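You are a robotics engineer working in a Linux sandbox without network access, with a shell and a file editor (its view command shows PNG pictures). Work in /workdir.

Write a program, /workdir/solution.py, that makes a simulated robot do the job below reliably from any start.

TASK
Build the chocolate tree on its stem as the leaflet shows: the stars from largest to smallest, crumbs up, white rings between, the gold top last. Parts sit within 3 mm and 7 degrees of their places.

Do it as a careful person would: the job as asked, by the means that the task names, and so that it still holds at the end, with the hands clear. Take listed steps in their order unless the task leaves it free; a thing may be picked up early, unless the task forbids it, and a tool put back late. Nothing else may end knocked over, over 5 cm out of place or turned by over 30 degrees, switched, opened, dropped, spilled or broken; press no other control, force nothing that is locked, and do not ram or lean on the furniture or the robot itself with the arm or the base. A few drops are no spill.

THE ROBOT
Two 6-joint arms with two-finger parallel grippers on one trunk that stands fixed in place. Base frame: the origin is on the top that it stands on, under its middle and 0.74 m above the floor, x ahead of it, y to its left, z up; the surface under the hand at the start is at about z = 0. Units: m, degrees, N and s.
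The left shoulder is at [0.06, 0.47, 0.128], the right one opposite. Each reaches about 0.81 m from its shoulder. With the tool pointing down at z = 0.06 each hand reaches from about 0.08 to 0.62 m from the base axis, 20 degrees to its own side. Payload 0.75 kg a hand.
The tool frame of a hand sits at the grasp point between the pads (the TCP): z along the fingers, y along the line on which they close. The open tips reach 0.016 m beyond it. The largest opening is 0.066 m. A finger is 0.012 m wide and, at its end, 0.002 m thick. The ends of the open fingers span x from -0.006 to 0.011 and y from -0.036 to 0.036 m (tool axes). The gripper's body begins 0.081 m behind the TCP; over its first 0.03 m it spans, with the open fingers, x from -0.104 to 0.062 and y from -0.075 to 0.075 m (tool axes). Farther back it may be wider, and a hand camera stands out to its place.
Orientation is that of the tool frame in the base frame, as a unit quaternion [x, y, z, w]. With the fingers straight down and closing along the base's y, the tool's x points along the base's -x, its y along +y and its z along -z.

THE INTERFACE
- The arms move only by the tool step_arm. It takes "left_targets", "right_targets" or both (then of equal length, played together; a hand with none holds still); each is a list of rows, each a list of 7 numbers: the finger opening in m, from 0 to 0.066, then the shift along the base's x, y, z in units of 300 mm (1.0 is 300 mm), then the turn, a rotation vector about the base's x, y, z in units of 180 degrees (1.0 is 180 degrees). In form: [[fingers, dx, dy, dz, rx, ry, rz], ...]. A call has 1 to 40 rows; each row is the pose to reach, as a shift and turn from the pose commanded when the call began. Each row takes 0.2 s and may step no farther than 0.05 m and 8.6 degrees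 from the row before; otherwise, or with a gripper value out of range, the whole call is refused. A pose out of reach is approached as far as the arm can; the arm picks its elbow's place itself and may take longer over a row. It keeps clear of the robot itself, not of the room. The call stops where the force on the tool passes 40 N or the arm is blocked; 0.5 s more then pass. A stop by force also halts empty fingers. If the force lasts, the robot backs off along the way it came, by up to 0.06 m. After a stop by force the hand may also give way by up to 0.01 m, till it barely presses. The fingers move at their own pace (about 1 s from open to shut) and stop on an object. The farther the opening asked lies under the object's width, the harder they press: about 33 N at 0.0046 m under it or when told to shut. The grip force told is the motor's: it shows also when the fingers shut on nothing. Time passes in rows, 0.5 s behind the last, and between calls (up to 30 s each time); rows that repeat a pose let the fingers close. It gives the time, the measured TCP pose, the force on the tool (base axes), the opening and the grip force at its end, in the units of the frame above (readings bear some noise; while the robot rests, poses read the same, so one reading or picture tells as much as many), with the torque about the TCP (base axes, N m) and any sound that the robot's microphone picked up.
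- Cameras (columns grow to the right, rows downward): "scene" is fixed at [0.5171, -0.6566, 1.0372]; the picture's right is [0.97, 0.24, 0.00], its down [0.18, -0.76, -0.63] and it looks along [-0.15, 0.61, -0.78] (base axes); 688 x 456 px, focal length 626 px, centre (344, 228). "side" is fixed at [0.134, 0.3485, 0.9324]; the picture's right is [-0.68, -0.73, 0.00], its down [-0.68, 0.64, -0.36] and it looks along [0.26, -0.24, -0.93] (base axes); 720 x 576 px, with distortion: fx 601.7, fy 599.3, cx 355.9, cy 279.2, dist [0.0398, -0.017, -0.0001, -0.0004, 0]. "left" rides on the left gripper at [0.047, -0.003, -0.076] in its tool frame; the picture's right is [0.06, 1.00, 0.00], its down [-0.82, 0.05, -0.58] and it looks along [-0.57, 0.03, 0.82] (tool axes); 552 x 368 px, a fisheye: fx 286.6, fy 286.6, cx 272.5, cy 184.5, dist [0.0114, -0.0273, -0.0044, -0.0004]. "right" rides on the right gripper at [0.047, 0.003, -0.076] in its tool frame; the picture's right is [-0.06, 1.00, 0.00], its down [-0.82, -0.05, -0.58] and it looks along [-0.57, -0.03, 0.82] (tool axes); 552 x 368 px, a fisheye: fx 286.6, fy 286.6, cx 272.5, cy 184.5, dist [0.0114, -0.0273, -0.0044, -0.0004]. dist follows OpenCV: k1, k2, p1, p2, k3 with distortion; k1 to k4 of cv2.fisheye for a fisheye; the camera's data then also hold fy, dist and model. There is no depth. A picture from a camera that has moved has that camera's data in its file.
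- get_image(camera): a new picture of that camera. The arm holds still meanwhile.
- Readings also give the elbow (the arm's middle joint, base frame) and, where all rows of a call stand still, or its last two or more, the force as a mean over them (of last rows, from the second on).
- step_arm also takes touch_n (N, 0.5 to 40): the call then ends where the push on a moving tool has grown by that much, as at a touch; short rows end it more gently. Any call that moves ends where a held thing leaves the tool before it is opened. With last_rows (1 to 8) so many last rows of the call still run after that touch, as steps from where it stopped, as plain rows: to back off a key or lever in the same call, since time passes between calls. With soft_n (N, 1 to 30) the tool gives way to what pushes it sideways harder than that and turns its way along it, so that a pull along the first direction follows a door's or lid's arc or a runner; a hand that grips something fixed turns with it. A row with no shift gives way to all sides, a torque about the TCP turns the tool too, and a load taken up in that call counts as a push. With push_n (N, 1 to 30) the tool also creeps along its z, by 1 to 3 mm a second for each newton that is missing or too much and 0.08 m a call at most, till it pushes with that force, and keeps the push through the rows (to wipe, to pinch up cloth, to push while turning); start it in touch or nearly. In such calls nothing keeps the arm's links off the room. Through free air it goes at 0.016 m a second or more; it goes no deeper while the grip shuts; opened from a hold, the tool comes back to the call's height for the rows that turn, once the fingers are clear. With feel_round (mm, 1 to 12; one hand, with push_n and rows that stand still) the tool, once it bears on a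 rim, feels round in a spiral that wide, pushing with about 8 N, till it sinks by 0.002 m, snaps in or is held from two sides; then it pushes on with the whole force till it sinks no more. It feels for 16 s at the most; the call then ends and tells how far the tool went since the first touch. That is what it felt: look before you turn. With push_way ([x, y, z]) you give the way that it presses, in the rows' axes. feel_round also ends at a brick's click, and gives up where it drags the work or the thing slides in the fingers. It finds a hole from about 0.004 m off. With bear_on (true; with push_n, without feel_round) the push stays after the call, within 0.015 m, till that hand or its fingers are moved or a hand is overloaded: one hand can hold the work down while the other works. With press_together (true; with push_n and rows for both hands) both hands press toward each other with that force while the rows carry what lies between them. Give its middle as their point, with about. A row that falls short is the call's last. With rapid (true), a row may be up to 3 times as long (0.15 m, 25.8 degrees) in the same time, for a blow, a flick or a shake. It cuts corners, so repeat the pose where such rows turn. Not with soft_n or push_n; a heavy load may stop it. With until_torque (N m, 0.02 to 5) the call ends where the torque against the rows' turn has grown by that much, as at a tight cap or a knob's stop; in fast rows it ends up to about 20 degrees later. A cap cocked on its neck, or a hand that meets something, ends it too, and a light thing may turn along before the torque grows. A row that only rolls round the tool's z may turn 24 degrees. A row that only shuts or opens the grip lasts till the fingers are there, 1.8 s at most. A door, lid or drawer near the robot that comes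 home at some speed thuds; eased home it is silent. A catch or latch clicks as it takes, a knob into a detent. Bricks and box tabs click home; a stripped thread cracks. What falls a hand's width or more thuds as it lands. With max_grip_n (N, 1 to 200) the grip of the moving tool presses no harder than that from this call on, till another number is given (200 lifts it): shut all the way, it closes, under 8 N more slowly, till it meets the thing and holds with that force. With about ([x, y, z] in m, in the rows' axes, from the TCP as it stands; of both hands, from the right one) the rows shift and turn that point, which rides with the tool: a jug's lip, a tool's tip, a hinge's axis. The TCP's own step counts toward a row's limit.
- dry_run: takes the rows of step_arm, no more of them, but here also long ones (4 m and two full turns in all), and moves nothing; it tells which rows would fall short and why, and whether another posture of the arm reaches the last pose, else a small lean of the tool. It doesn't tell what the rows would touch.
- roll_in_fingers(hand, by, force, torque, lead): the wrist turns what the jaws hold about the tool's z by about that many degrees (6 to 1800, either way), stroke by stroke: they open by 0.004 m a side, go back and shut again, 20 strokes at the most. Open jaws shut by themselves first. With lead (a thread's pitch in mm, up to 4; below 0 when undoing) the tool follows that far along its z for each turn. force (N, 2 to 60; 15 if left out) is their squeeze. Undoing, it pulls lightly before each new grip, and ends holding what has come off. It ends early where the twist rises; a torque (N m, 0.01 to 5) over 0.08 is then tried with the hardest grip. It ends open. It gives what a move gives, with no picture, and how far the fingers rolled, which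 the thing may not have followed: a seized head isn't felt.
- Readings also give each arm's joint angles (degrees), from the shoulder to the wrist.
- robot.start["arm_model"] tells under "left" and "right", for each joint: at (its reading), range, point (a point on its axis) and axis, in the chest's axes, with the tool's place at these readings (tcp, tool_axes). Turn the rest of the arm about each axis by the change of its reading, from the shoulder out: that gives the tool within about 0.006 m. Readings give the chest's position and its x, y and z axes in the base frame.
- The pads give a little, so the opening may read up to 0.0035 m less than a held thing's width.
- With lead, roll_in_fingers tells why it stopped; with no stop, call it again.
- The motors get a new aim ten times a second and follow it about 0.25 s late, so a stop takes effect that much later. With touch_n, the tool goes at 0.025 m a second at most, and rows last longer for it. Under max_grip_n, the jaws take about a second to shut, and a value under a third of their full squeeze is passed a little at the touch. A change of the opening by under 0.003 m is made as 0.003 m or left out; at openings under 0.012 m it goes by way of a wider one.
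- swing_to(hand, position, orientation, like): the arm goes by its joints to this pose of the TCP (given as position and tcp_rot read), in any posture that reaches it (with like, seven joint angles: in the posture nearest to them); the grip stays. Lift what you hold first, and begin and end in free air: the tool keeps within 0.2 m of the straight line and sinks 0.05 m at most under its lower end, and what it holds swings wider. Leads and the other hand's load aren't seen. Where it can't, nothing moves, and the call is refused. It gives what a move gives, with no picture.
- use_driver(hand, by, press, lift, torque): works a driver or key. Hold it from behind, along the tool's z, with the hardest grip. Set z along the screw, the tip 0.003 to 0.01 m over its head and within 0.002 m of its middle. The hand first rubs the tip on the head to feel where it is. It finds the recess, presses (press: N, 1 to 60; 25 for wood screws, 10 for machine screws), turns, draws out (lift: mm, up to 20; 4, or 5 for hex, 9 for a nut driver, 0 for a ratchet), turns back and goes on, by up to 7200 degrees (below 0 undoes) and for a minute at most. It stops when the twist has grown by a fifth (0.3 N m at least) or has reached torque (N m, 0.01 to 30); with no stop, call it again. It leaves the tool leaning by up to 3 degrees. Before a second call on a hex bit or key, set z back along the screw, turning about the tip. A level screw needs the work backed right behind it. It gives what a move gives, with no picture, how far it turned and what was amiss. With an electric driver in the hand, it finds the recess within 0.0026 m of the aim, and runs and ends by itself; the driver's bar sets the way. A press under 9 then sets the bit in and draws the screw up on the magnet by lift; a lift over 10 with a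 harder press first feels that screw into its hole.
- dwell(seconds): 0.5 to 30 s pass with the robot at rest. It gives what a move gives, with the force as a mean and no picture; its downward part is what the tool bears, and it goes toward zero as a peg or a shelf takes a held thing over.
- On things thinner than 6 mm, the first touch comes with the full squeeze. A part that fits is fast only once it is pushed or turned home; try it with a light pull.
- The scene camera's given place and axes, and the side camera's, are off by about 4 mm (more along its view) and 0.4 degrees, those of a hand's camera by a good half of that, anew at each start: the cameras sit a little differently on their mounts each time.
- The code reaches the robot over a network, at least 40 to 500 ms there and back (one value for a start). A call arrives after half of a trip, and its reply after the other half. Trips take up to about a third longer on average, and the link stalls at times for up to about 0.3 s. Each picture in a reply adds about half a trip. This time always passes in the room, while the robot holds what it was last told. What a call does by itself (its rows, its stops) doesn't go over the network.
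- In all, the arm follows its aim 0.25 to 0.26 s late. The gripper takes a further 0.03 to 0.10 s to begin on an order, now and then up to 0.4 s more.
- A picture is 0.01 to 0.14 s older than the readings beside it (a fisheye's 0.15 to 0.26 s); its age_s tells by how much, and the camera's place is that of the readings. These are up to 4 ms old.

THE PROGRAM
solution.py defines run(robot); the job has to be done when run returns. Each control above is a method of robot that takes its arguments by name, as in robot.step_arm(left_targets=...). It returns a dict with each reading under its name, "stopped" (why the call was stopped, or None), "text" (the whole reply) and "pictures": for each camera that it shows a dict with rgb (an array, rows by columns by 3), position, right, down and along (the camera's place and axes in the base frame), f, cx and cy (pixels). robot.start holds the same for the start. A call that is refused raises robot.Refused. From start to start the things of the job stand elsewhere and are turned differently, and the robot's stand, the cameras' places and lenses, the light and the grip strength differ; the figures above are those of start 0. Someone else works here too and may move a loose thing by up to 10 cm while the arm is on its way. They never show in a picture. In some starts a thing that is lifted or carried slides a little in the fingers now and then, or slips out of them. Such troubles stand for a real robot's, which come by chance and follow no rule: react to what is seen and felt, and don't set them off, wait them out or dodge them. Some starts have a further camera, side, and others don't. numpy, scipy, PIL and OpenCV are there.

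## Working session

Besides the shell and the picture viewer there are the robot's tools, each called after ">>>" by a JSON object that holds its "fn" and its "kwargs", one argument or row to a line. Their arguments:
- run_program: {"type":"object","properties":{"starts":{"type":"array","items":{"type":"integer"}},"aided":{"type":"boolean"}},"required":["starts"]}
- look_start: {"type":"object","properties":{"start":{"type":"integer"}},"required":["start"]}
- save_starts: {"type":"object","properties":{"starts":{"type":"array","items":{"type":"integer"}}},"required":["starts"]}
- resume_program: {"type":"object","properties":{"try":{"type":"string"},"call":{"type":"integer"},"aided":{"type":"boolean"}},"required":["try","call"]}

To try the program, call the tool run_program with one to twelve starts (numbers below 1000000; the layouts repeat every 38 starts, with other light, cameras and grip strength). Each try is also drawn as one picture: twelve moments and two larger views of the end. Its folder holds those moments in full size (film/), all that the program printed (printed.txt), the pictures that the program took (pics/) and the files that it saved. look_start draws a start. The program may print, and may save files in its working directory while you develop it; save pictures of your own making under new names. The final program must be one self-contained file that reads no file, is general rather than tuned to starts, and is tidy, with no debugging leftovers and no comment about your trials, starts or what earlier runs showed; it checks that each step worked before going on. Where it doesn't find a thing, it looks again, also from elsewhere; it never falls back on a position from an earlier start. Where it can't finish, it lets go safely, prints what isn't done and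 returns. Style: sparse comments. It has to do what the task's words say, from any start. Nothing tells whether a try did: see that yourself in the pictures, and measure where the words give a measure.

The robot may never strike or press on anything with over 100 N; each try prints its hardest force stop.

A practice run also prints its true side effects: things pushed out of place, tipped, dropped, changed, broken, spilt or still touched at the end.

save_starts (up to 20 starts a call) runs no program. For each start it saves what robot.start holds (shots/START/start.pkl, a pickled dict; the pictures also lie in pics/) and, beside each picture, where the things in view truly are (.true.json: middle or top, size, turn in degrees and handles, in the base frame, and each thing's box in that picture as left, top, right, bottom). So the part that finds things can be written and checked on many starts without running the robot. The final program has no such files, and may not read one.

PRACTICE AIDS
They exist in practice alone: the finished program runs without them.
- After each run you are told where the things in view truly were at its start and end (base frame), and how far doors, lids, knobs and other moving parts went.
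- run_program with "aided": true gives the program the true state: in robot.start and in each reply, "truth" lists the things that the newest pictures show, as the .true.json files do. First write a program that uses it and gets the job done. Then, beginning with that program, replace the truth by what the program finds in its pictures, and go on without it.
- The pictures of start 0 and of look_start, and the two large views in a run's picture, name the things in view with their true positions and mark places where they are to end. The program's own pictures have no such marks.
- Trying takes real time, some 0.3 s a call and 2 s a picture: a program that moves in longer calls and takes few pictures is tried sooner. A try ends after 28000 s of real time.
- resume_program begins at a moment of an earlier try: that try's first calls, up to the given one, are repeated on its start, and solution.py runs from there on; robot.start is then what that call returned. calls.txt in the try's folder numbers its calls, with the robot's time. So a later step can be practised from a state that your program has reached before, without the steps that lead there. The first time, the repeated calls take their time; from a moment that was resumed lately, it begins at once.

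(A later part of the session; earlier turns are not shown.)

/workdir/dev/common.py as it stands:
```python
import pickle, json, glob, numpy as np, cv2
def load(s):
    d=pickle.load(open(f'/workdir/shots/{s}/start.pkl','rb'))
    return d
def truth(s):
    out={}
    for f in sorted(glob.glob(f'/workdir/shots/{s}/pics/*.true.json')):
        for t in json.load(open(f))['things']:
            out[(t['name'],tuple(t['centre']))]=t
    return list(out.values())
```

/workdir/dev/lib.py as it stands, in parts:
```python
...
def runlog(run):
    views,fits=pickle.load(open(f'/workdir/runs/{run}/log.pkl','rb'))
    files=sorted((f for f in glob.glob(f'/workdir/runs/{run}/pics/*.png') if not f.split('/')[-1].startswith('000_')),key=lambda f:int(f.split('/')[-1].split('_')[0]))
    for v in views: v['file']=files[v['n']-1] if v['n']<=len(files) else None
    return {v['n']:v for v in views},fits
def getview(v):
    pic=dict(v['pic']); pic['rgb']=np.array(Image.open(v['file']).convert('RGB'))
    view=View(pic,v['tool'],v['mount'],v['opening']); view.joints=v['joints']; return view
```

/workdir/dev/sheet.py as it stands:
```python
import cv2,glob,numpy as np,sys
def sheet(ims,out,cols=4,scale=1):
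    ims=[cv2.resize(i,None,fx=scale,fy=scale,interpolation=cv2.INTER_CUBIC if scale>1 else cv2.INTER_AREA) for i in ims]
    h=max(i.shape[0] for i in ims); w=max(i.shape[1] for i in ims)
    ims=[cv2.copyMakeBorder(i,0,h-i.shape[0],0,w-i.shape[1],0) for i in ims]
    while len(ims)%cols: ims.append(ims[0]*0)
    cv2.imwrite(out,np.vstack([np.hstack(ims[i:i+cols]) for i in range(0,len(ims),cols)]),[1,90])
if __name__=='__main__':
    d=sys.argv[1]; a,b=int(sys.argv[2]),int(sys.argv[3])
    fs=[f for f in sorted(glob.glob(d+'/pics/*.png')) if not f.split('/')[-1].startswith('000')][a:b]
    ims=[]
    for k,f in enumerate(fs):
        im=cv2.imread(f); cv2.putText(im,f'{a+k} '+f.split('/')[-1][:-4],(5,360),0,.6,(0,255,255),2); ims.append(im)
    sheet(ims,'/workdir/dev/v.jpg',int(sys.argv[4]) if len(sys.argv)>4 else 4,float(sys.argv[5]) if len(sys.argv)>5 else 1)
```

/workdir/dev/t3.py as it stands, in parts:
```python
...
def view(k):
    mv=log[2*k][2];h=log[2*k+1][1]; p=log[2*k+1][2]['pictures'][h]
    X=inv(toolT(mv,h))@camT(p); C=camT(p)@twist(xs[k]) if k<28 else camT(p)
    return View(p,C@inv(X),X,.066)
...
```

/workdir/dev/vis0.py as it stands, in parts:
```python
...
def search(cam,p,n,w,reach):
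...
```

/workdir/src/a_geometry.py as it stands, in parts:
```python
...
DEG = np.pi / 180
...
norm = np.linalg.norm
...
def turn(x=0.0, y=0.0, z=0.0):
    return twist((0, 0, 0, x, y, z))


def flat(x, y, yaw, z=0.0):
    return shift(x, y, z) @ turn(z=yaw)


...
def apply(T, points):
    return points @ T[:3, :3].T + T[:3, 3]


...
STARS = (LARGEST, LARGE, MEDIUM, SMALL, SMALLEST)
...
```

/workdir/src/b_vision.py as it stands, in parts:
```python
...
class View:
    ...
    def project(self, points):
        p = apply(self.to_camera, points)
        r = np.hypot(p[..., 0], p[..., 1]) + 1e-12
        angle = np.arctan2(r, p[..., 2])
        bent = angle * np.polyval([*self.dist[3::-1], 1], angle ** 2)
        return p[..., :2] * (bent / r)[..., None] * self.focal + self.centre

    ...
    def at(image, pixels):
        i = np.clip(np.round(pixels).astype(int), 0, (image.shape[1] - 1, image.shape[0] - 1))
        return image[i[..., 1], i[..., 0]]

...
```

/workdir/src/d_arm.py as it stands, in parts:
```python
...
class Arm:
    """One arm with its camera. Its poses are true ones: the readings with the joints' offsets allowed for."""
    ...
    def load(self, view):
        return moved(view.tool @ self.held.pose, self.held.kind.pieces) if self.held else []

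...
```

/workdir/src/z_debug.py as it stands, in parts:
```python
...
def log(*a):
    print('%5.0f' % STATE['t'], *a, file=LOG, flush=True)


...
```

```bash
cd /workdir; sed -n '/PLAN call 233/,/PLAN call 361/p' runs/011_start13/log.txt | cut -c1-200 | head -90; cat dev/show2.py; cat dev/lib.py
```

```text
  478 PLAN call 233 medium star left 0.016 tilt 4 cost 0.2 [154.3 283.3] False
  498    settle [ 0.5 -0.3 -0.3 -0.  -0.  -0.3]
  498    #65 take_hold c1 n260 s0.86 [ 0.3 -0.1  0.6 -0.  -0.2 -0. ]
  500    grip 0.028 0.0277 0.1 [-0.2  0.3 -0.3  0.1  0.1  0.1]
  504    sink True 3 [-0.5 -0.7 -1.2] F [ 0.5 -0.6  5. ]
  506    grip 0.0 0.0145 31.0 [-0.1  0.2 -0.2  0.1  0.1 -0. ]
  508 TRUTH medium chocolate star [157. 292.  38.] -30.0 1
  508    #66 see_held c1 n77 s1.00 [-0.5 -0.5 -0.1 -0.2 -0.1  0.7]
  508  held off nominal [-0.2  0.4  1.4  0.3 -0.4  0.7]
  510 STOPPED call 250 stopped in row 7 (left hand): the held thing left the tool; the commanded pose is now the measured one
  510 TRUTH medium chocolate star [161. 354.   6.] 26.0 180
  510 TROUBLE call 250 the left arm stopped: stopped in row 7 (left hand): the held thing left the tool; the commanded pose is now the measured one
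  512    grip 0.03 0.03 0.0 [ 0.3  0.3 -0.   0.2 -0.2  0.1]
  515    grip 0.066 0.066 0.1 [ 0.9  0.4  0.3 -0.   0.   0.1]
  518    grip 0.066 0.066 0.0 [ 0.  0.  0. -0. -0.  0.]
  566 map [('white ring', [248.0, 179.0, -2.0, 0.0]), ('white ring', [256.0, 111.0, -2.0, -0.0]), ('smallest star', [372.0, 337.0, 0.0, 54.0]), ('small star', [49.0, -289.0, -0.0, -1.0]), ('gold top',
  566 PLAN call 278 medium star left 0.052 tilt -8 cost 1.6 [154.7 350.2] False
  590    settle [-0.5  1.1  1.8 -0.  -0.1 -0.1]
  590    #75 take_hold c1 n335 s0.86 [-0.1 -0.2  0.3  0.1 -0.2  0.1]
  596    settle [ 0.3 -0.5 -0.5  0.  -0.3 -0.2]
  596    #76 take_hold c1 n342 s0.85 [ 0.   0.  -0.3  0.  -0.2 -0. ]
  597    grip 0.066 0.066 0.1 [-0.2  0.2 -0.2  0.  -0.   0. ]
  601    sink True 3 [-1.6 -0.5  0.1] F [-0.3 -0.1  4.9]
  607    grip 0.0 0.0578 31.3 [-0.1  0.7 -0.7  0.2  0.1 -0.1]
  607 TROUBLE call 295 the fingers did not close on the medium star
  608    grip 0.066 0.066 0.0 [ 0.1  0.1  0.   0.  -0.   0.5]
  614    grip 0.066 0.066 0.0 [ 0.1 -0.   0.2 -0.  -0.  -0. ]
  617    grip 0.066 0.066 0.1 [0. 0. 0. 0. 0. 0.]
  666 map [('white ring', [249.0, 180.0, -2.0, 0.0]), ('white ring', [256.0, 112.0, -1.0, -0.0]), ('smallest star', [372.0, 336.0, -0.0, 54.0]), ('gold top', [276.0, -291.0, -0.0, 93.0]), ('medium sta
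  666 PLAN call 323 medium star left 0.052 tilt -8 cost 3.4 [152.7 350. ] False
  686    settle [-0.3 -0.8 -1.   0.1  0.3  0. ]
  686    #85 take_hold c1 n345 s0.77 [ 0.1 -0.   0.2 -0.1 -0.2 -0. ]
  687    grip 0.066 0.066 0.1 [-0.1  0.2 -0.2  0.  -0.   0. ]
  690    sink True 2 [0.3 0.3 0.9] F [ 0.6 -2.   5.6]
  696    grip 0.0 0.0548 30.4 [-0.1  0.2  0.   0.2  0.  -0.1]
  698 TRUTH medium chocolate star [157. 356.  38.] 24.0 174
  698    #86 see_held c1 n316 s0.94 [ 0.  -0.4 -3.6 -0.1 -5.5 -1.3]
  698  held off nominal [ 0.8  0.  -4.4  5.9 -0.  -1.2]
  704 TRUTH medium chocolate star [178.  45. 194.] 31.0 178
  706    #87 see_tree c2 n68 s0.99 [ 0.5 -0.3  0.2 -0.  -0.   0.1]
  706    #87 see_held c1 n291 s0.97 [ 0.   0.3 -0.2  1.1 -0.2  0. ]
  706   part in tree [  50.2    0.6  177.5   -0.5   -0.8 -180. ] F [0.5 0.1 3. ]
  709 TRUTH medium chocolate star [175.  -2. 166.] 31.0 177
  716    settle [-0.6  0.2  0.1 -0.1  0.1 -0.3]
  716    #88 see_tree c2 n189 s0.96 [-0.6  0.7  0.2 -0.1  0.1 -0.2]
  716    #88 see_held c1 n236 s0.72 [ 0.2  0.3 -0.5  1.   0.   0. ]
  716   part in tree [ -0.4   0.2 153.4  -0.4  -3.6 179.9] F [ 0.9 -2.8  4.2]
  720    settle [-0.2  0.3 -0.9  0.2 -0.2 -0.1]
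  720    #89 see_tree c2 n186 s0.90 [ 0.1  0.  -0.  -0.   0.  -0. ]
  720    #89 see_held c1 n235 s0.89 [ 0.1  0.1 -0.2  0.7 -0.   0. ]
  720   part in tree [  0.4   0.1 152.9  -0.2  -1.  179.9] F [-1.   3.9 -0.4]
  722    sink True 1 [-0.1 -0.3  3.7] F [ 1.4 -3.9  5. ]
  722    #90 see_tree c2 n185 s0.91 [-0.1  0.   0.1 -0.   0.   0.1]
  722    #90 see_held c1 n231 s0.90 [ 0.   0.1  0.   0.6  0.  -0. ]
  722   part in tree [  -0.3    0.1  144.6   -0.2   -1.6 -180. ] F [ 1.4 -3.9  5. ]
  726    sink True 2 [ 0.2 -0.3  3. ] F [ 1.3 -6.6  4.1]
  726    #91 see_tree c2 n195 s0.90 [ 0.6 -0.2 -0.  -0.  -0.   0.1]
  726    #91 see_held c1 n214 s0.94 [0.  0.1 0.  0.6 0.1 0.1]
  726   part in tree [ -0.1   0.4 112.1  -0.2  -2.1 179.9] F [ 1.3 -6.6  4.1]
  732    sink True 4 [-0.8 -0.2  0.2] F [-0.6 -3.2  3.5]
  732    #92 see_tree c2 n303 s0.72 [-0.5  0.3  1.1  0.4 -0.1 -0. ]
  732    #92 see_held c1 n86 s0.94 [-0.   0.1  0.1  0.4 -0.  -0. ]
  732   part in tree [  0.1   0.1  76.2   0.2  -1.7 179.6] F [-0.6 -3.2  3.5]
  734    grip 0.066 0.066 0.3 [ 0.9  0.6 -1.1  0.2  0.1 -0. ]
  736 TRUTH medium chocolate star [174.  -1.  82.] 31.0 180
  742    #93 see_stack c2 n304 s0.97 [ 0.7 -2.2 -1.9 -0.   0.1  0.2]
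  742    #93 measure c1 n56 s0.89 [ 0.1  0.2  0.2 -0.3 -0.2  0.5]
  742    #93 measure c3 n0 s0.00 [ 0.  0.  0.  0.  0. -0.]
  742  STACK True [('white ring', np.float64(0.0)), ('medium star', np.float64(0.5))]
  742  INSPECT True 5 [ 0.   0.  75.6  0.   0.   0.5] tree [168.5  -5.9  -0.3   0.1   0.1  91.4]
  742 PLAN call 361 white ring left 0.028 tilt -6 cost 0.0 [248.6 179.7] False
# show2.py RUN:n RUN:n ... ; env COLS, SC, RAW
from lib import *
import sys,os
ims=[]; cache={}
for a in sys.argv[1:]:
    r,n=a.split(':'); n=int(n); r=r.replace('_','_start')
    if r not in cache: cache[r]=runlog(r)
    views,fits=cache[r]; v=views[n]; view=getview(v); view.rgb=np.clip(view.rgb,0,9)**float(os.environ.get('G',1))
    best={}
    for m,w,p,o,s in fits:
        if m==n and s>best.get((w,p[0][0]),(-1,))[0]: best[(w,p[0][0])]=(s,p,o)
    ims.append(overlay(view,[] if os.environ.get('RAW') else [(p,o) for s,p,o in best.values()],float(os.environ.get('SC',1.3)),text=a+' '+' '.join('%.2f'%b[0] for b in best.values())))
sheet(ims,'v.jpg',int(os.environ.get('COLS',2)))
import glob, pickle, json
exec(''.join(open(f).read() for f in sorted(glob.glob('/workdir/src/[a-y]_*.py'))))
from common import load, truth
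from sheet import sheet
np.set_printoptions(suppress=True,linewidth=200,precision=2)
def toolT(r,h): return pose(r[h+'_position'],Rotation.from_quat(r[h+'_tcp_rot']).as_matrix())
def camT(p): return pose(p['position'],Rotation.from_matrix(np.column_stack([p['right'],p['down'],p['along']])).as_matrix())
def kind_of(name):
    if 'stem' in name: return STAND
    if 'ring' in name: return RING
    if 'gold' in name: return TOP
    for k in STARS:
        if name.split()[0]==k.name.split()[0]: return k
def things(tr): return [(kind_of(t['name']),flat(*t['centre'][:2],t['yaw']*DEG)) for t in tr if kind_of(t['name'])]
def overlay(view,items,scale=2,crop=None,text=''):
    im=np.clip(view.rgb[:,:,::-1]*200,0,255).astype(np.uint8)
    im=cv2.resize(im,None,fx=scale,fy=scale,interpolation=cv2.INTER_CUBIC)
    for pieces,others in items:
        for q in view.expected_edges(pieces,list(others))[1]:
            cv2.circle(im,tuple(np.round(((q+.5)*scale-.5)*16).astype(int)),12,(0,255,0),-1,cv2.LINE_AA,4)
    if crop is not None:
        c,r=crop; c=np.round(c*scale).astype(int); r=int(r*scale); im=cv2.copyMakeBorder(im,r,r,r,r,0)[max(0,c[1]):c[1]+2*r,max(0,c[0]):c[0]+2*r].copy()
    cv2.putText(im,text,(4,im.shape[0]-6),0,.55,(0,255,255),1,cv2.LINE_AA)
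    return im
KK=np.array([1e3]*3+[1/DEG]*3)
def finger_mount(view):
    """temporary"""
    return view.mount
from PIL import Image
def runlog(run):
    views,fits=pickle.load(open(f'/workdir/runs/{run}/log.pkl','rb'))
    files=sorted((f for f in glob.glob(f'/workdir/runs/{run}/pics/*.png') if not f.split('/')[-1].startswith('000_')),key=lambda f:int(f.split('/')[-1].split('_')[0]))
    for v in views: v['file']=files[v['n']-1] if v['n']<=len(files) else None
    return {v['n']:v for v in views},fits
def getview(v):
    pic=dict(v['pic']); pic['rgb']=np.array(Image.open(v['file']).convert('RGB'))
    view=View(pic,v['tool'],v['mount'],v['opening']); view.joints=v['joints']; return view
```

```bash
cd /workdir/dev; RAW=1 G=.5 SC=1.3 python3 show2.py 011_13:64 011_13:65 011_13:74 011_13:75 011_13:86 011_13:93
```

```text
(no output)
```

View /workdir/dev/v.jpg

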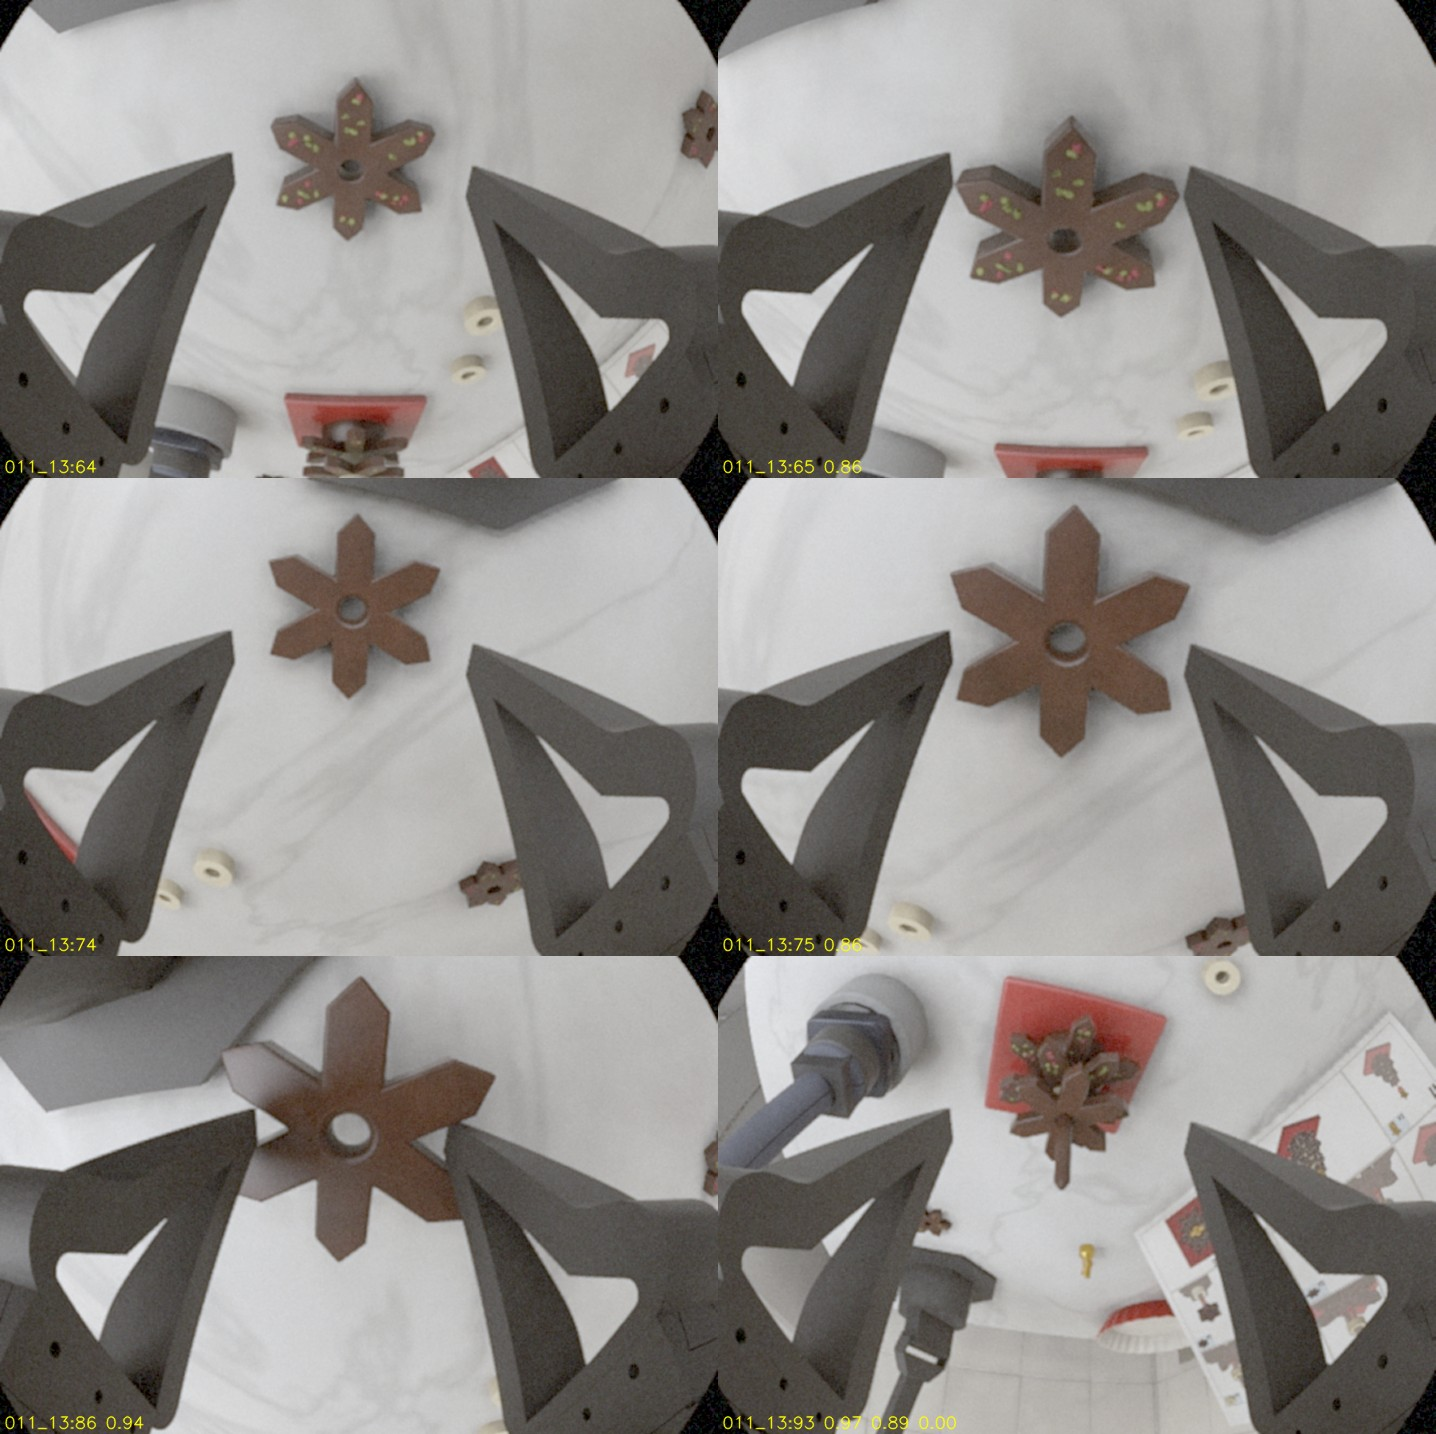

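```bash
cd /workdir; python3 - <<'E'
import re,glob,collections
d=collections.defaultdict(list)
for f in sorted(glob.glob('runs/011*/log.txt')):
    cur=None
    L=open(f).read().split('\n')
    for i,l in enumerate(L):
        m=re.search(r'PLAN call \d+ (.*) (left|right) ([\d.]+) tilt (-?\d+)',l)
        if m: cur=(m[1],m[3]); t=m[4]
        m=re.search(r'grip 0.0 ([\d.]+) ([\d.]+)',l)
        if m: d[cur].append('%.1f(%s)'%(float(m[1])*1e3,t))
for k,v in d.items(): print(k,' '.join(v))
E
sed -n '/PLAN call 216/,/PLAN call 341/p' runs/011_start6/log.txt | cut -c1-160 | head -60
cd dev; python3 - <<'E'
from lib import *
class R:
    def __init__(s,d): s.start=d
a=Arm(R(load(0)),'left'); print(a.limits/DEG, a.zero/DEG, a.axes, a.pivots, a.tool_at_zero)
E
```

```text
('largest star', '0.016') 14.8(13) 14.9(13) 15.0(13) 14.9(13) 14.8(13) 15.2(13) 14.9(13) 15.0(13) 14.8(13) 14.8(13) 15.0(13) 14.8(13)
('white ring', '0.028') 26.2(-6) 26.2(-6) 26.4(-6) 26.4(16) 26.4(-6) 26.4(-6) 26.4(-6) 26.4(-6) 26.2(-6) 26.2(-6) 26.2(-6) 26.5(-6) 26.4(-6) 26.1(-6) 26.4(-6) 25.7(-6) 26.0(-6) 25.8(0) 26.0(-6) 26.3(0) 26.4(-6) 26.4(-6) 26.2(8) 26.8(8) 26.4(0) 26.4(8) 26.4(8) 25.9(-6) 26.6(-6) 25.9(-6) 26.2(8) 26.2(-6) 25.9(-6) 25.9(0) 26.6(-6) 25.9(0) 25.9(-6) 26.1(-6) 26.1(-6) 26.1(-6) 26.1(16) 26.5(-6) 26.4(-6) 26.5(0) 26.5(16) 26.3(-6) 26.3(-6) 26.3(16) 25.9(16)
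('large star', '0.016') 14.6(11) 14.9(11) 15.0(11) 14.9(11) 14.6(11) 15.0(11) 14.6(11) 14.7(11) 14.8(11) 14.8(11) 14.9(11) 14.8(11)
('medium star', '0.016') 14.6(4) 14.5(4) 14.6(4) 14.8(4) 14.6(4) 14.7(4) 14.8(4) 14.8(4) 14.4(12)
('small star', '0.052') 50.3(-8) 50.3(-8) 50.5(-8) 51.3(-8) 52.4(-8) 51.5(-8) 50.4(-8) 50.4(8) 50.2(0) 51.8(-8) 50.9(-8) 51.1(-8) 51.0(-8) 52.0(-8) 50.8(-8) 50.7(-8)
('smallest star', '0.043') 42.0(-8) 40.3(0) 41.5(-8) 41.3(-8) 42.0(-8) 42.4(-8) 40.6(8) 42.2(-8) 41.0(0) 41.2(16) 42.2(-8) 40.7(-8) 41.4(-8)
('gold top', '0.009') 8.3(0) 8.4(-8) 8.5(-8) 8.3(-8) 8.4(0) 8.6(-8) 8.6(-8) 8.4(8) 8.6(-8) 8.6(-8) 8.6(-8) 8.4(-8) 8.6(-8) 8.6(-8) 8.5(-8)
('medium star', '0.052') 55.8(-8) 55.8(-8) 57.8(-8) 54.8(-8) 59.0(-8) 54.2(0)
  434 PLAN call 216 medium star left 0.052 tilt -8 cost 1.0 [218.5 405.1] False
  446    settle [-0.5  0.  -1.2 -0.1 -0.1 -0.1]
  446    #62 take_hold c1 n354 s0.97 [ 0.4 -0.4 -0.1  0.  -0.2  0.1]
  447    grip 0.066 0.066 0.0 [-0.2 -0.  -0.1 -0.   0.   0. ]
  450    sink True 2 [ 0.4 -0.   0.9] F [ 2.3 -0.4  5.2]
  456    grip 0.0 0.059 21.2 [-0.3  0.1 -0.5  0.1  0.1 -0. ]
  456 TROUBLE call 226 the fingers did not close on the medium star
  457    grip 0.066 0.066 0.1 [-0.1  0.1 -0.1  0.   0.1  0.1]
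  462 TRUTH medium chocolate star [209. 402.   6.] -74.0 0
  463    grip 0.066 0.066 0.1 [ 0.1 -0.1  0.2 -0.   0.  -0. ]
  465    grip 0.066 0.066 0.1 [ 0.  0.  0. -0. -0. -0.]
  513 map [('small star', [173.0, -214.0, -2.0, 41.0]), ('gold top', [448.0, -124.0, 1.0, 102.0]), ('white ring', [308.0, -81.0, -2.0, 0.0]), ('white ring', [29
  513 PLAN call 254 medium star left 0.052 tilt -8 cost 1.2 [213.8 402.6] False
  534    settle [ 2.  -1.   6.  -0.7 -0.3  0.1]
  534    #71 take_hold c1 n336 s0.88 [ 0.4 -0.3 -0.1 -0.1 -0.2 -0.1]
  538    settle [ 1.4 -1.   5.  -0.6 -0.3  0.4]
  538    #72 take_hold c1 n340 s0.88 [-0.   0.3  0.  -0.  -0.1  0. ]
  542    settle [ 1.4 -2.9  5.1 -0.8 -0.4  0.1]
  542    #73 take_hold c1 n344 s0.86 [-0.3 -0.4 -0.1 -0.1  0.   0.1]
  546    settle [ 2.  -1.4  6.2 -0.8 -0.5 -0. ]
  546    #74 take_hold c1 n339 s0.87 [ 0.1  0.1 -0.2 -0.  -0.  -0.2]
  550    settle [ 1.9 -1.1  5.3 -0.7 -0.1  0. ]
  550    #75 take_hold c1 n341 s0.88 [-0.1  0.2 -0.3 -0.   0.1  0.1]
  551    grip 0.066 0.066 0.0 [-0.3  0.2 -0.3  0.1 -0.1 -0. ]
  553    sink False 2 [ 1.5 -1.3 23.6] F [ 0.1 -0.6  3.7]
  553 TROUBLE call 278 the hand does not get down to the medium star
  559    grip 0.066 0.066 0.1 [-0.   0.   0.2  0.  -0.  -0. ]
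  561    grip 0.066 0.066 0.1 [ 0.  0.  0.  0. -0.  0.]
  606 map [('small star', [173.0, -214.0, -2.0, 41.0]), ('gold top', [446.0, -124.0, 0.0, 105.0]), ('white ring', [307.0, -81.0, 1.0, -0.0]), ('smallest star', 
  606 PLAN call 305 medium star left 0.052 tilt 0 cost 1.6 [213.5 402. ] False
  629    settle [ 0.1  0.2 -0.4 -0.   0.  -0. ]
  629    #84 take_hold c1 n345 s0.98 [ 0.2 -0.   0.1 -0.  -0.3 -0. ]
  630    grip 0.066 0.066 0.0 [-0.2 -0.  -0.2 -0.   0.   0. ]
  633    sink True 2 [ 0.9 -1.1 -0.1] F [ 2.1 -1.2  4.4]
  639    grip 0.0 0.0542 21.1 [-0.3  0.1 -0.1 -0.   0.   0. ]
  641 TRUTH medium chocolate star [204. 403.  40.] -74.0 1
  641    #85 see_held c1 n321 s1.00 [ 1.7 -1.3 -0.3  0.1  0.3 -0.2]
  641  held off nominal [ 0.9  0.  -0.1  0.1 -0.1 -0.2]
  647 TRUTH medium chocolate star [237. 146. 199.] -142.0 1
  649    #86 see_tree c2 n78 s0.96 [ 0.6 -2.6 -0.1 -0.4 -0.2  0.1]
  649    #86 see_held c1 n295 s0.99 [-0.1  0.1 -0.1  0.2  0.1 -0.1]
  649   part in tree [ 52.1  -0.5 175.4  -0.2  -0.5 179.8] F [ 0.7 -1.6  3.7]
  651 TRUTH medium chocolate star [236. 100. 165.] -143.0 1
  657    settle [-0.1  0.2 -1.   0.4  0.1  0.1]
  657    #87 see_tree c2 n196 s0.90 [-0.5  0.4  0.1 -0.1  0.1 -0.2]
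  657    #87 see_held c1 n221 s0.97 [-0.   0.2 -0.1  0.4 -0.   0.1]
  657   part in tree [  -0.1   -0.1  152.8   -0.2   -0.8 -179.7] F [-1.5  3.   0. ]
  659    sink True 1 [ 0.8 -0.9  3.7] F [ 1.8 -2.9  4.6]
  659    #88 see_tree c2 n207 s0.89 [ 0.2 -0.3  0.3 -0.1 -0.  -0.1]
  659    #88 see_held c1 n224 s0.97 [-0.   0.  -0.   0.2 -0.   0. ]
  659   part in tree [  -1.    -0.5  144.4   -0.2   -0.9 -179.6] F [ 1.8 -2.9  4.6]
  664    sink True 3 [-0.1  0.1  1. ] F [ 2.1 -2.8  4.3]
  664    #89 see_tree c2 n222 s0.88 [ 0.2 -0.1 -0.1 -0.1  0.   0. ]
  664    #89 see_held c1 n232 s0.92 [ 0.  -0.  -0.1  0.3  0.   0.1]
  664   part in tree [   0.     0.2  110.1   -0.4   -1.1 -179.5] F [ 2.1 -2.8  4.3]
  668    sink True 3 [-0.4 -0.   0.7] F [ 1.2 -2.1  4.7]
  668    #90 see_tree c2 n348 s0.67 [-0.2  0.2  1.4  0.3 -0.   0.1]
  668    #90 see_held c1 n93 s0.95 [ 0.  -0.  -0.1  0.2  0.1 -0.1]
  668   part in tree [   0.2    0.    76.4   -0.2   -1.  -179.6] F [ 1.2 -2.1  4.7]
  670    grip 0.066 0.0656 0.1 [ 1.   0.2 -0.5 -0.2 -0.   0. ]
[[-175.  175.]
 [-104.   70.]
 [   2.  178.]
 [-175.  175.]
 [-105.  126.]
 [-175.  175.]] [41.36  9.95 79.75 -0.01 91.3  41.12] [[ 0.    0.   -1.  ]
 [ 0.66  0.75  0.  ]
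 [ 0.66  0.75  0.  ]
 [-0.75  0.66 -0.01]
 [ 0.66  0.75  0.  ]
 [ 0.01 -0.01  1.  ]] [[0.06 0.47 0.08]
 [0.06 0.47 0.13]
 [0.14 0.4  0.41]
 [0.29 0.26 0.41]
 [0.37 0.2  0.41]
 [0.37 0.2  0.31]] [[-1.    0.   -0.01  0.37]
 [ 0.    1.    0.01  0.2 ]
 [ 0.01  0.01 -1.    0.22]
 [ 0.    0.    0.    1.  ]]
```

```bash
cd /workdir/dev; cat slides.py; python3 slides.py $(cd ../runs; ls -d 011* 009*) 2>&1 | cut -c1-200 | head -70
```

```text
from lib import *
import sys
np.set_printoptions(precision=1)
for r in sys.argv[1:]:
    views,fits=runlog(r); first=None; out=[]
    for n,v in views.items():
        if not v['held']: first=None; continue
        if first is None: first=n; continue
        a,b=views[n-1]['held'][1],v['held'][1]
        g=gap(a,b)*KK
        tl=[(t['tilt']) for t in (v['truth'] or []) if kind_of(t['name']) and kind_of(t['name']).name==v['held'][0] and norm(np.array(t['centre'])-(v['tool']@b)[:3,3])<.035]
        if abs(g[:3]).max()>1.3 or abs(g[3:]).max()>2 or (tl and tl[0]>3): print(r,n-1,'k',n-1-first,v['held'][0],g,tl)
009_start4 27 k 0 largest star [-1.4 -0.3 -1.1  0.1 -1.5 -0.2] [1]
009_start4 30 k 3 largest star [-0.8  0.2 -1.2  0.1 -1.  -0.3] [4]
009_start4 31 k 4 largest star [-1.   0.1 -2.2  0.1 -4.5 -0.2] [1]
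009_start5 48 k 7 white ring [-0.  0. -0. -0.  0. -0.] [4]
009_start5 50 k 9 white ring [0. 0. 0. 0. 0. 0.] [4]
009_start5 51 k 10 white ring [0. 0. 0. 0. 0. 0.] [4]
009_start5 237 k 4 gold top [-1.4  0.1  0.9 -0.  -1.7  0.4] [3]
009_start7 84 k 3 medium star [-1.2  0.2 -0.6  0.  -4.1 -0.3] [1]
009_start7 94 k 0 white ring [-0.3 -1.3  0.1  0.1 -0.6 -0.2] [1]
009_start9 45 k 0 white ring [-0.2  1.8 -0.5 -0.  -0.   0.7] [1]
009_start9 120 k 7 white ring [ 0. -0. -0.  0. -0. -0.] [4]
009_start9 121 k 8 white ring [ 0.2  0.1  0.  -0.   0.  -0. ] [5]
009_start9 122 k 9 white ring [-0.   0.   0.1  0.  -0.  -0. ] [4, 0]
011_start10 100 k 0 white ring [-1.9 -0.7 -2.  -0.1 -0.9 -0.5] [0]
011_start10 117 k 0 gold top [-1.  -1.  -1.9  0.   0.5  0. ] [1]
011_start11 20 k 0 largest star [-1.6 -0.3 -0.   0.3 -0.5  1. ] [1]
011_start11 42 k 0 large star [-1.9 -1.3  0.5  0.3 -0.4  1.3] [1]
011_start11 63 k 0 medium star [-1.7  0.   0.3 -0.2  3.6  0.2] [2]
011_start11 67 k 4 medium star [0.  0.  0.1 0.1 0.5 0. ] [4]
011_start12 18 k 0 largest star [-1.6 -0.4 -0.8 -0.1 -0.8  0.3] [1]
011_start12 30 k 1 white ring [-0.3 -0.   3.4  0.   0.3 -0. ] [0]
011_start12 39 k 0 large star [-0.7  0.4 -0.2  0.  -0.4  0.7] [5]
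011_start12 40 k 1 large star [ 0.5  0.2  3.4 -0.2  4.1 -0.2] [1]
011_start12 63 k 0 medium star [-1.2 -0.3 -0.3  0.   4.3  0.5] [2]
011_start12 66 k 3 medium star [ 0.  -0.   0.   0.1  0.6  0. ] [4]
011_start12 67 k 4 medium star [0.1 0.  0.  0.1 0.6 0.1] [4]
011_start13 48 k 4 large star [-0.1 -0.3 -1.3  0.1 -1.1  0.5] [0]
011_start13 86 k 0 medium star [-0.9  0.3  3.5 -5.6  0.3  0.4] [177]
011_start13 87 k 1 medium star [ 0.3  0.1  0.3 -0.2  1.1 -0.2] [176]
011_start13 88 k 2 medium star [ 0.3  0.2  0.5 -0.4  3.6 -0.4] [178]
011_start13 89 k 3 medium star [ 0.1  0.1  0.2 -0.   0.7 -0.1] [178]
011_start13 90 k 4 medium star [ 0.1  0.  -0.   0.   0.6 -0. ] [177]
011_start13 91 k 5 medium star [ 0.1 -0.  -0.   0.1  0.6 -0.1] [177]
011_start13 109 k 0 small star [ 0.9  1.4 -0.5 -0.2 -0.9 -1. ] [2]
011_start14 32 k 0 white ring [-0.7 -1.  -1.4 -0.1 -0.1 -0.2] [1]
011_start14 84 k 0 small star [-0.6  0.6 -0.9 -0.3 -1.5  0.2] [5]
011_start14 85 k 1 small star [-0.  -0.  -0.1  0.1  0.7 -0. ] [5]
011_start14 86 k 2 small star [ 0.  -0.  -0.1  0.1  3.7  0.1] [1]
011_start14 104 k 0 smallest star [ 0.3  0.  -1.2  0.2 -0.7 -0.4] [4]
011_start14 105 k 1 smallest star [-1.7  0.3 -0.4 -0.2  0.2  0.5] [4]
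011_start14 106 k 2 smallest star [-0.  -0.   0.1 -0.1  0.3  0.2] [5]
011_start14 107 k 3 smallest star [-0.   0.   0.1 -0.   0.2  0.2] [5]
011_start16 44 k 1 large star [-0.3 -0.4  3.4 -0.1  2.8  0.2] [1]
011_start16 53 k 0 white ring [-0.3 -1.6 -0.8 -0.1  0.  -0.2] [1]
011_start16 56 k 3 white ring [ 0.  -0.  -0.1 -0.   0.   0. ] [4]
011_start16 57 k 4 white ring [ 0.4 -0.  -0.2 -0.   0.  -0. ] [4]
011_start16 75 k 0 white ring [-1.   0.3 -1.6 -0.  -0.8 -0.4] [1]
011_start16 78 k 3 white ring [ 0.1  0.   0.  -0.  -0.   0. ] [8]
011_start16 96 k 3 white ring [-0.  -0.   0.   0.  -0.1 -0. ] [5]
011_start16 117 k 0 gold top [-1.3 -0.8 -0.6 -0.1 -0.7  0.1] [1]
011_start17 112 k 1 gold top [ 0.6  0.   3.2  0.2 -0.6 -0.2] [1]
011_start18 32 k 0 white ring [-0.6 -0.1 -1.6 -0.4  0.1  0.1] [1]
011_start18 44 k 1 large star [-1.5 -0.2  3.8  0.1  1.6  0.1] [2]
011_start18 73 k 0 white ring [-0.3  0.4 -1.6 -0.  -0.7 -0.3] [0]
011_start18 120 k 0 gold top [-0.3 -0.1 -1.3  0.2 -0.5  0.8] [0]
011_start18 124 k 0 gold top [-2.5 -0.8 -1.9  0.3 -0.8 -0.7] [1]
011_start3 88 k 0 small star [-0.2 -0.7 -0.1  0.  -0.8  0.4] [6]
011_start3 89 k 1 small star [-0.3 -0.2 -0.1  0.1  4.5 -0.6] [1]
011_start3 98 k 0 white ring [ 0.6 -0.3 -2.2  0.2  0.1 -0.5] [1]
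011_start3 101 k 3 white ring [ 0.1  0.   2.7 -0.1 -0.2 -0. ] [1]
011_start3 117 k 0 gold top [-1.7  0.7 -0.2 -0.1 -0.2 -0. ] [0]
011_start3 118 k 1 gold top [-0.4 -0.1  3.6 -0.1  0.2 -0.2] [0]
011_start4 82 k 0 white ring [ 0.6  1.5 -0.7  0.1  0.1  0. ] [1]
011_start6 22 k 0 largest star [-1.7 -0.6  0.3  0.2 -0.6  0.4] [1]
011_start6 42 k 0 large star [-1.7 -0.  -0.6  0.  -1.  -0.2] [1]
011_start6 85 k 0 medium star [-2.  -0.8  0.2 -0.   0.3  0.2] [1]
011_start7 22 k 0 largest star [-0.4  1.5  0.  -0.1 -0.5 -0.2] [1]
011_start7 75 k 3 white ring [ 0.  0. -0.  0. -0.  0.] [4]
```

```bash
cd /workdir/dev; cat > cr.py <<'E'
from lib import *
import sys
def crumbs(view,kind,T):
    r,s=np.meshgrid(np.arange(.012,kind.radius-.005,.0007),np.arange(-.005,.0051,.0007))
    arm=np.c_[r.ravel(),s.ravel(),np.full(r.size,.0105)]
    pixels=view.project(np.vstack([apply(T@turn(z=k*60*DEG),arm) for k in range(6)]))
    pixels=pixels[view.at(view.blocked,pixels)==0]
    c=view.at(cv2.GaussianBlur(view.rgb,(0,0),.9),pixels)
    g=c@(-.5,1,-.5)
    return np.percentile(g,98)-np.median(g), np.median(g)-np.percentile(g,10), np.median(c[:,0])
for r in sorted(x.split('/')[-1] for x in glob.glob('../runs/011*')+glob.glob('../runs/009*')):
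    views,fits=runlog(r); out=[]; done=set()
    for n,who,pieces,others,score in fits:
        if who in('take_hold','pick') and len(pieces)==3 and n-1 not in done:
            first=not any(m==n-1 and w==who for m,w,*_ in fits)
            done.add(n)
            if not first: continue
            P=pieces[0][1]; rad=norm(P[0]-P[3])/2; kind=min(STARS,key=lambda k:abs(k.radius-rad))
            c=(P[0]+P[3])/2; T=flat(c[0],c[1],np.arctan2(*(P[0]-c)[1::-1]),c[2])
            a=crumbs(getview(views[n]),kind,T); b=crumbs(getview(views[n-1]),kind,T)
            out.append('%d:%.0f/%.0f|%.0f/%.0f'%(kind.radius*1e3,a[0]*1e3,a[1]*1e3,b[0]*1e3,b[1]*1e3))
    print(r,' '.join(out))
E
python3 cr.py
```

```text
009_start2 
009_start3 
009_start4 
009_start5 
009_start6 
009_start7 
009_start8 
009_start9 
011_start10 58:108/20|115/21 50:99/24|105/28 42:121/17|126/18 34:127/6|122/7 34:126/11|120/10 27:111/21|104/33
011_start11 58:113/16|114/18 50:100/31|103/32 42:137/11|119/16 34:133/7|121/6 27:119/31|106/36
011_start12 58:120/16|123/18 50:93/19|85/23 42:147/10|132/14 34:112/8|113/7 34:108/7|102/7 27:113/20|118/28
011_start13 58:116/21|114/20 50:103/21|98/25 42:114/17|112/17 42:13/7|10/6 42:11/6|10/5 34:111/6|106/7 27:139/31|119/40
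011_start14 58:118/17|113/18 50:104/27|99/27 42:107/12|96/15 34:121/6|114/7 27:111/18|104/28
011_start16 58:110/18|109/19 50:110/22|102/25 42:124/12|128/16 34:119/7|121/7 27:137/27|118/36
011_start17 58:117/15|116/19 50:106/26|109/26 42:124/15|124/19 34:138/8|134/5 27:138/28|123/36
011_start18 58:109/17|109/18 50:94/24|93/25 42:111/16|118/16 34:133/4|131/5 34:124/7|114/7 27:102/22|104/34
011_start3 58:94/15|108/19 50:106/26|111/27 42:101/13|93/15 34:129/7|123/6 27:133/27|109/39
011_start4 58:25/23|96/16 58:116/17|119/19 50:101/27|101/29 42:112/12|117/17 34:153/7|131/6 27:138/35|130/41
011_start6 58:108/14|111/16 50:111/27|111/26 42:157/11|137/12 42:149/10|136/13 42:155/11|136/12 34:134/7|127/8 34:168/7|139/7 27:146/22|122/33
011_start7 58:111/15|112/19 50:104/28|104/28 42:110/13|119/19 34:134/5|117/5 27:131/23|108/32 27:114/20|111/35
```

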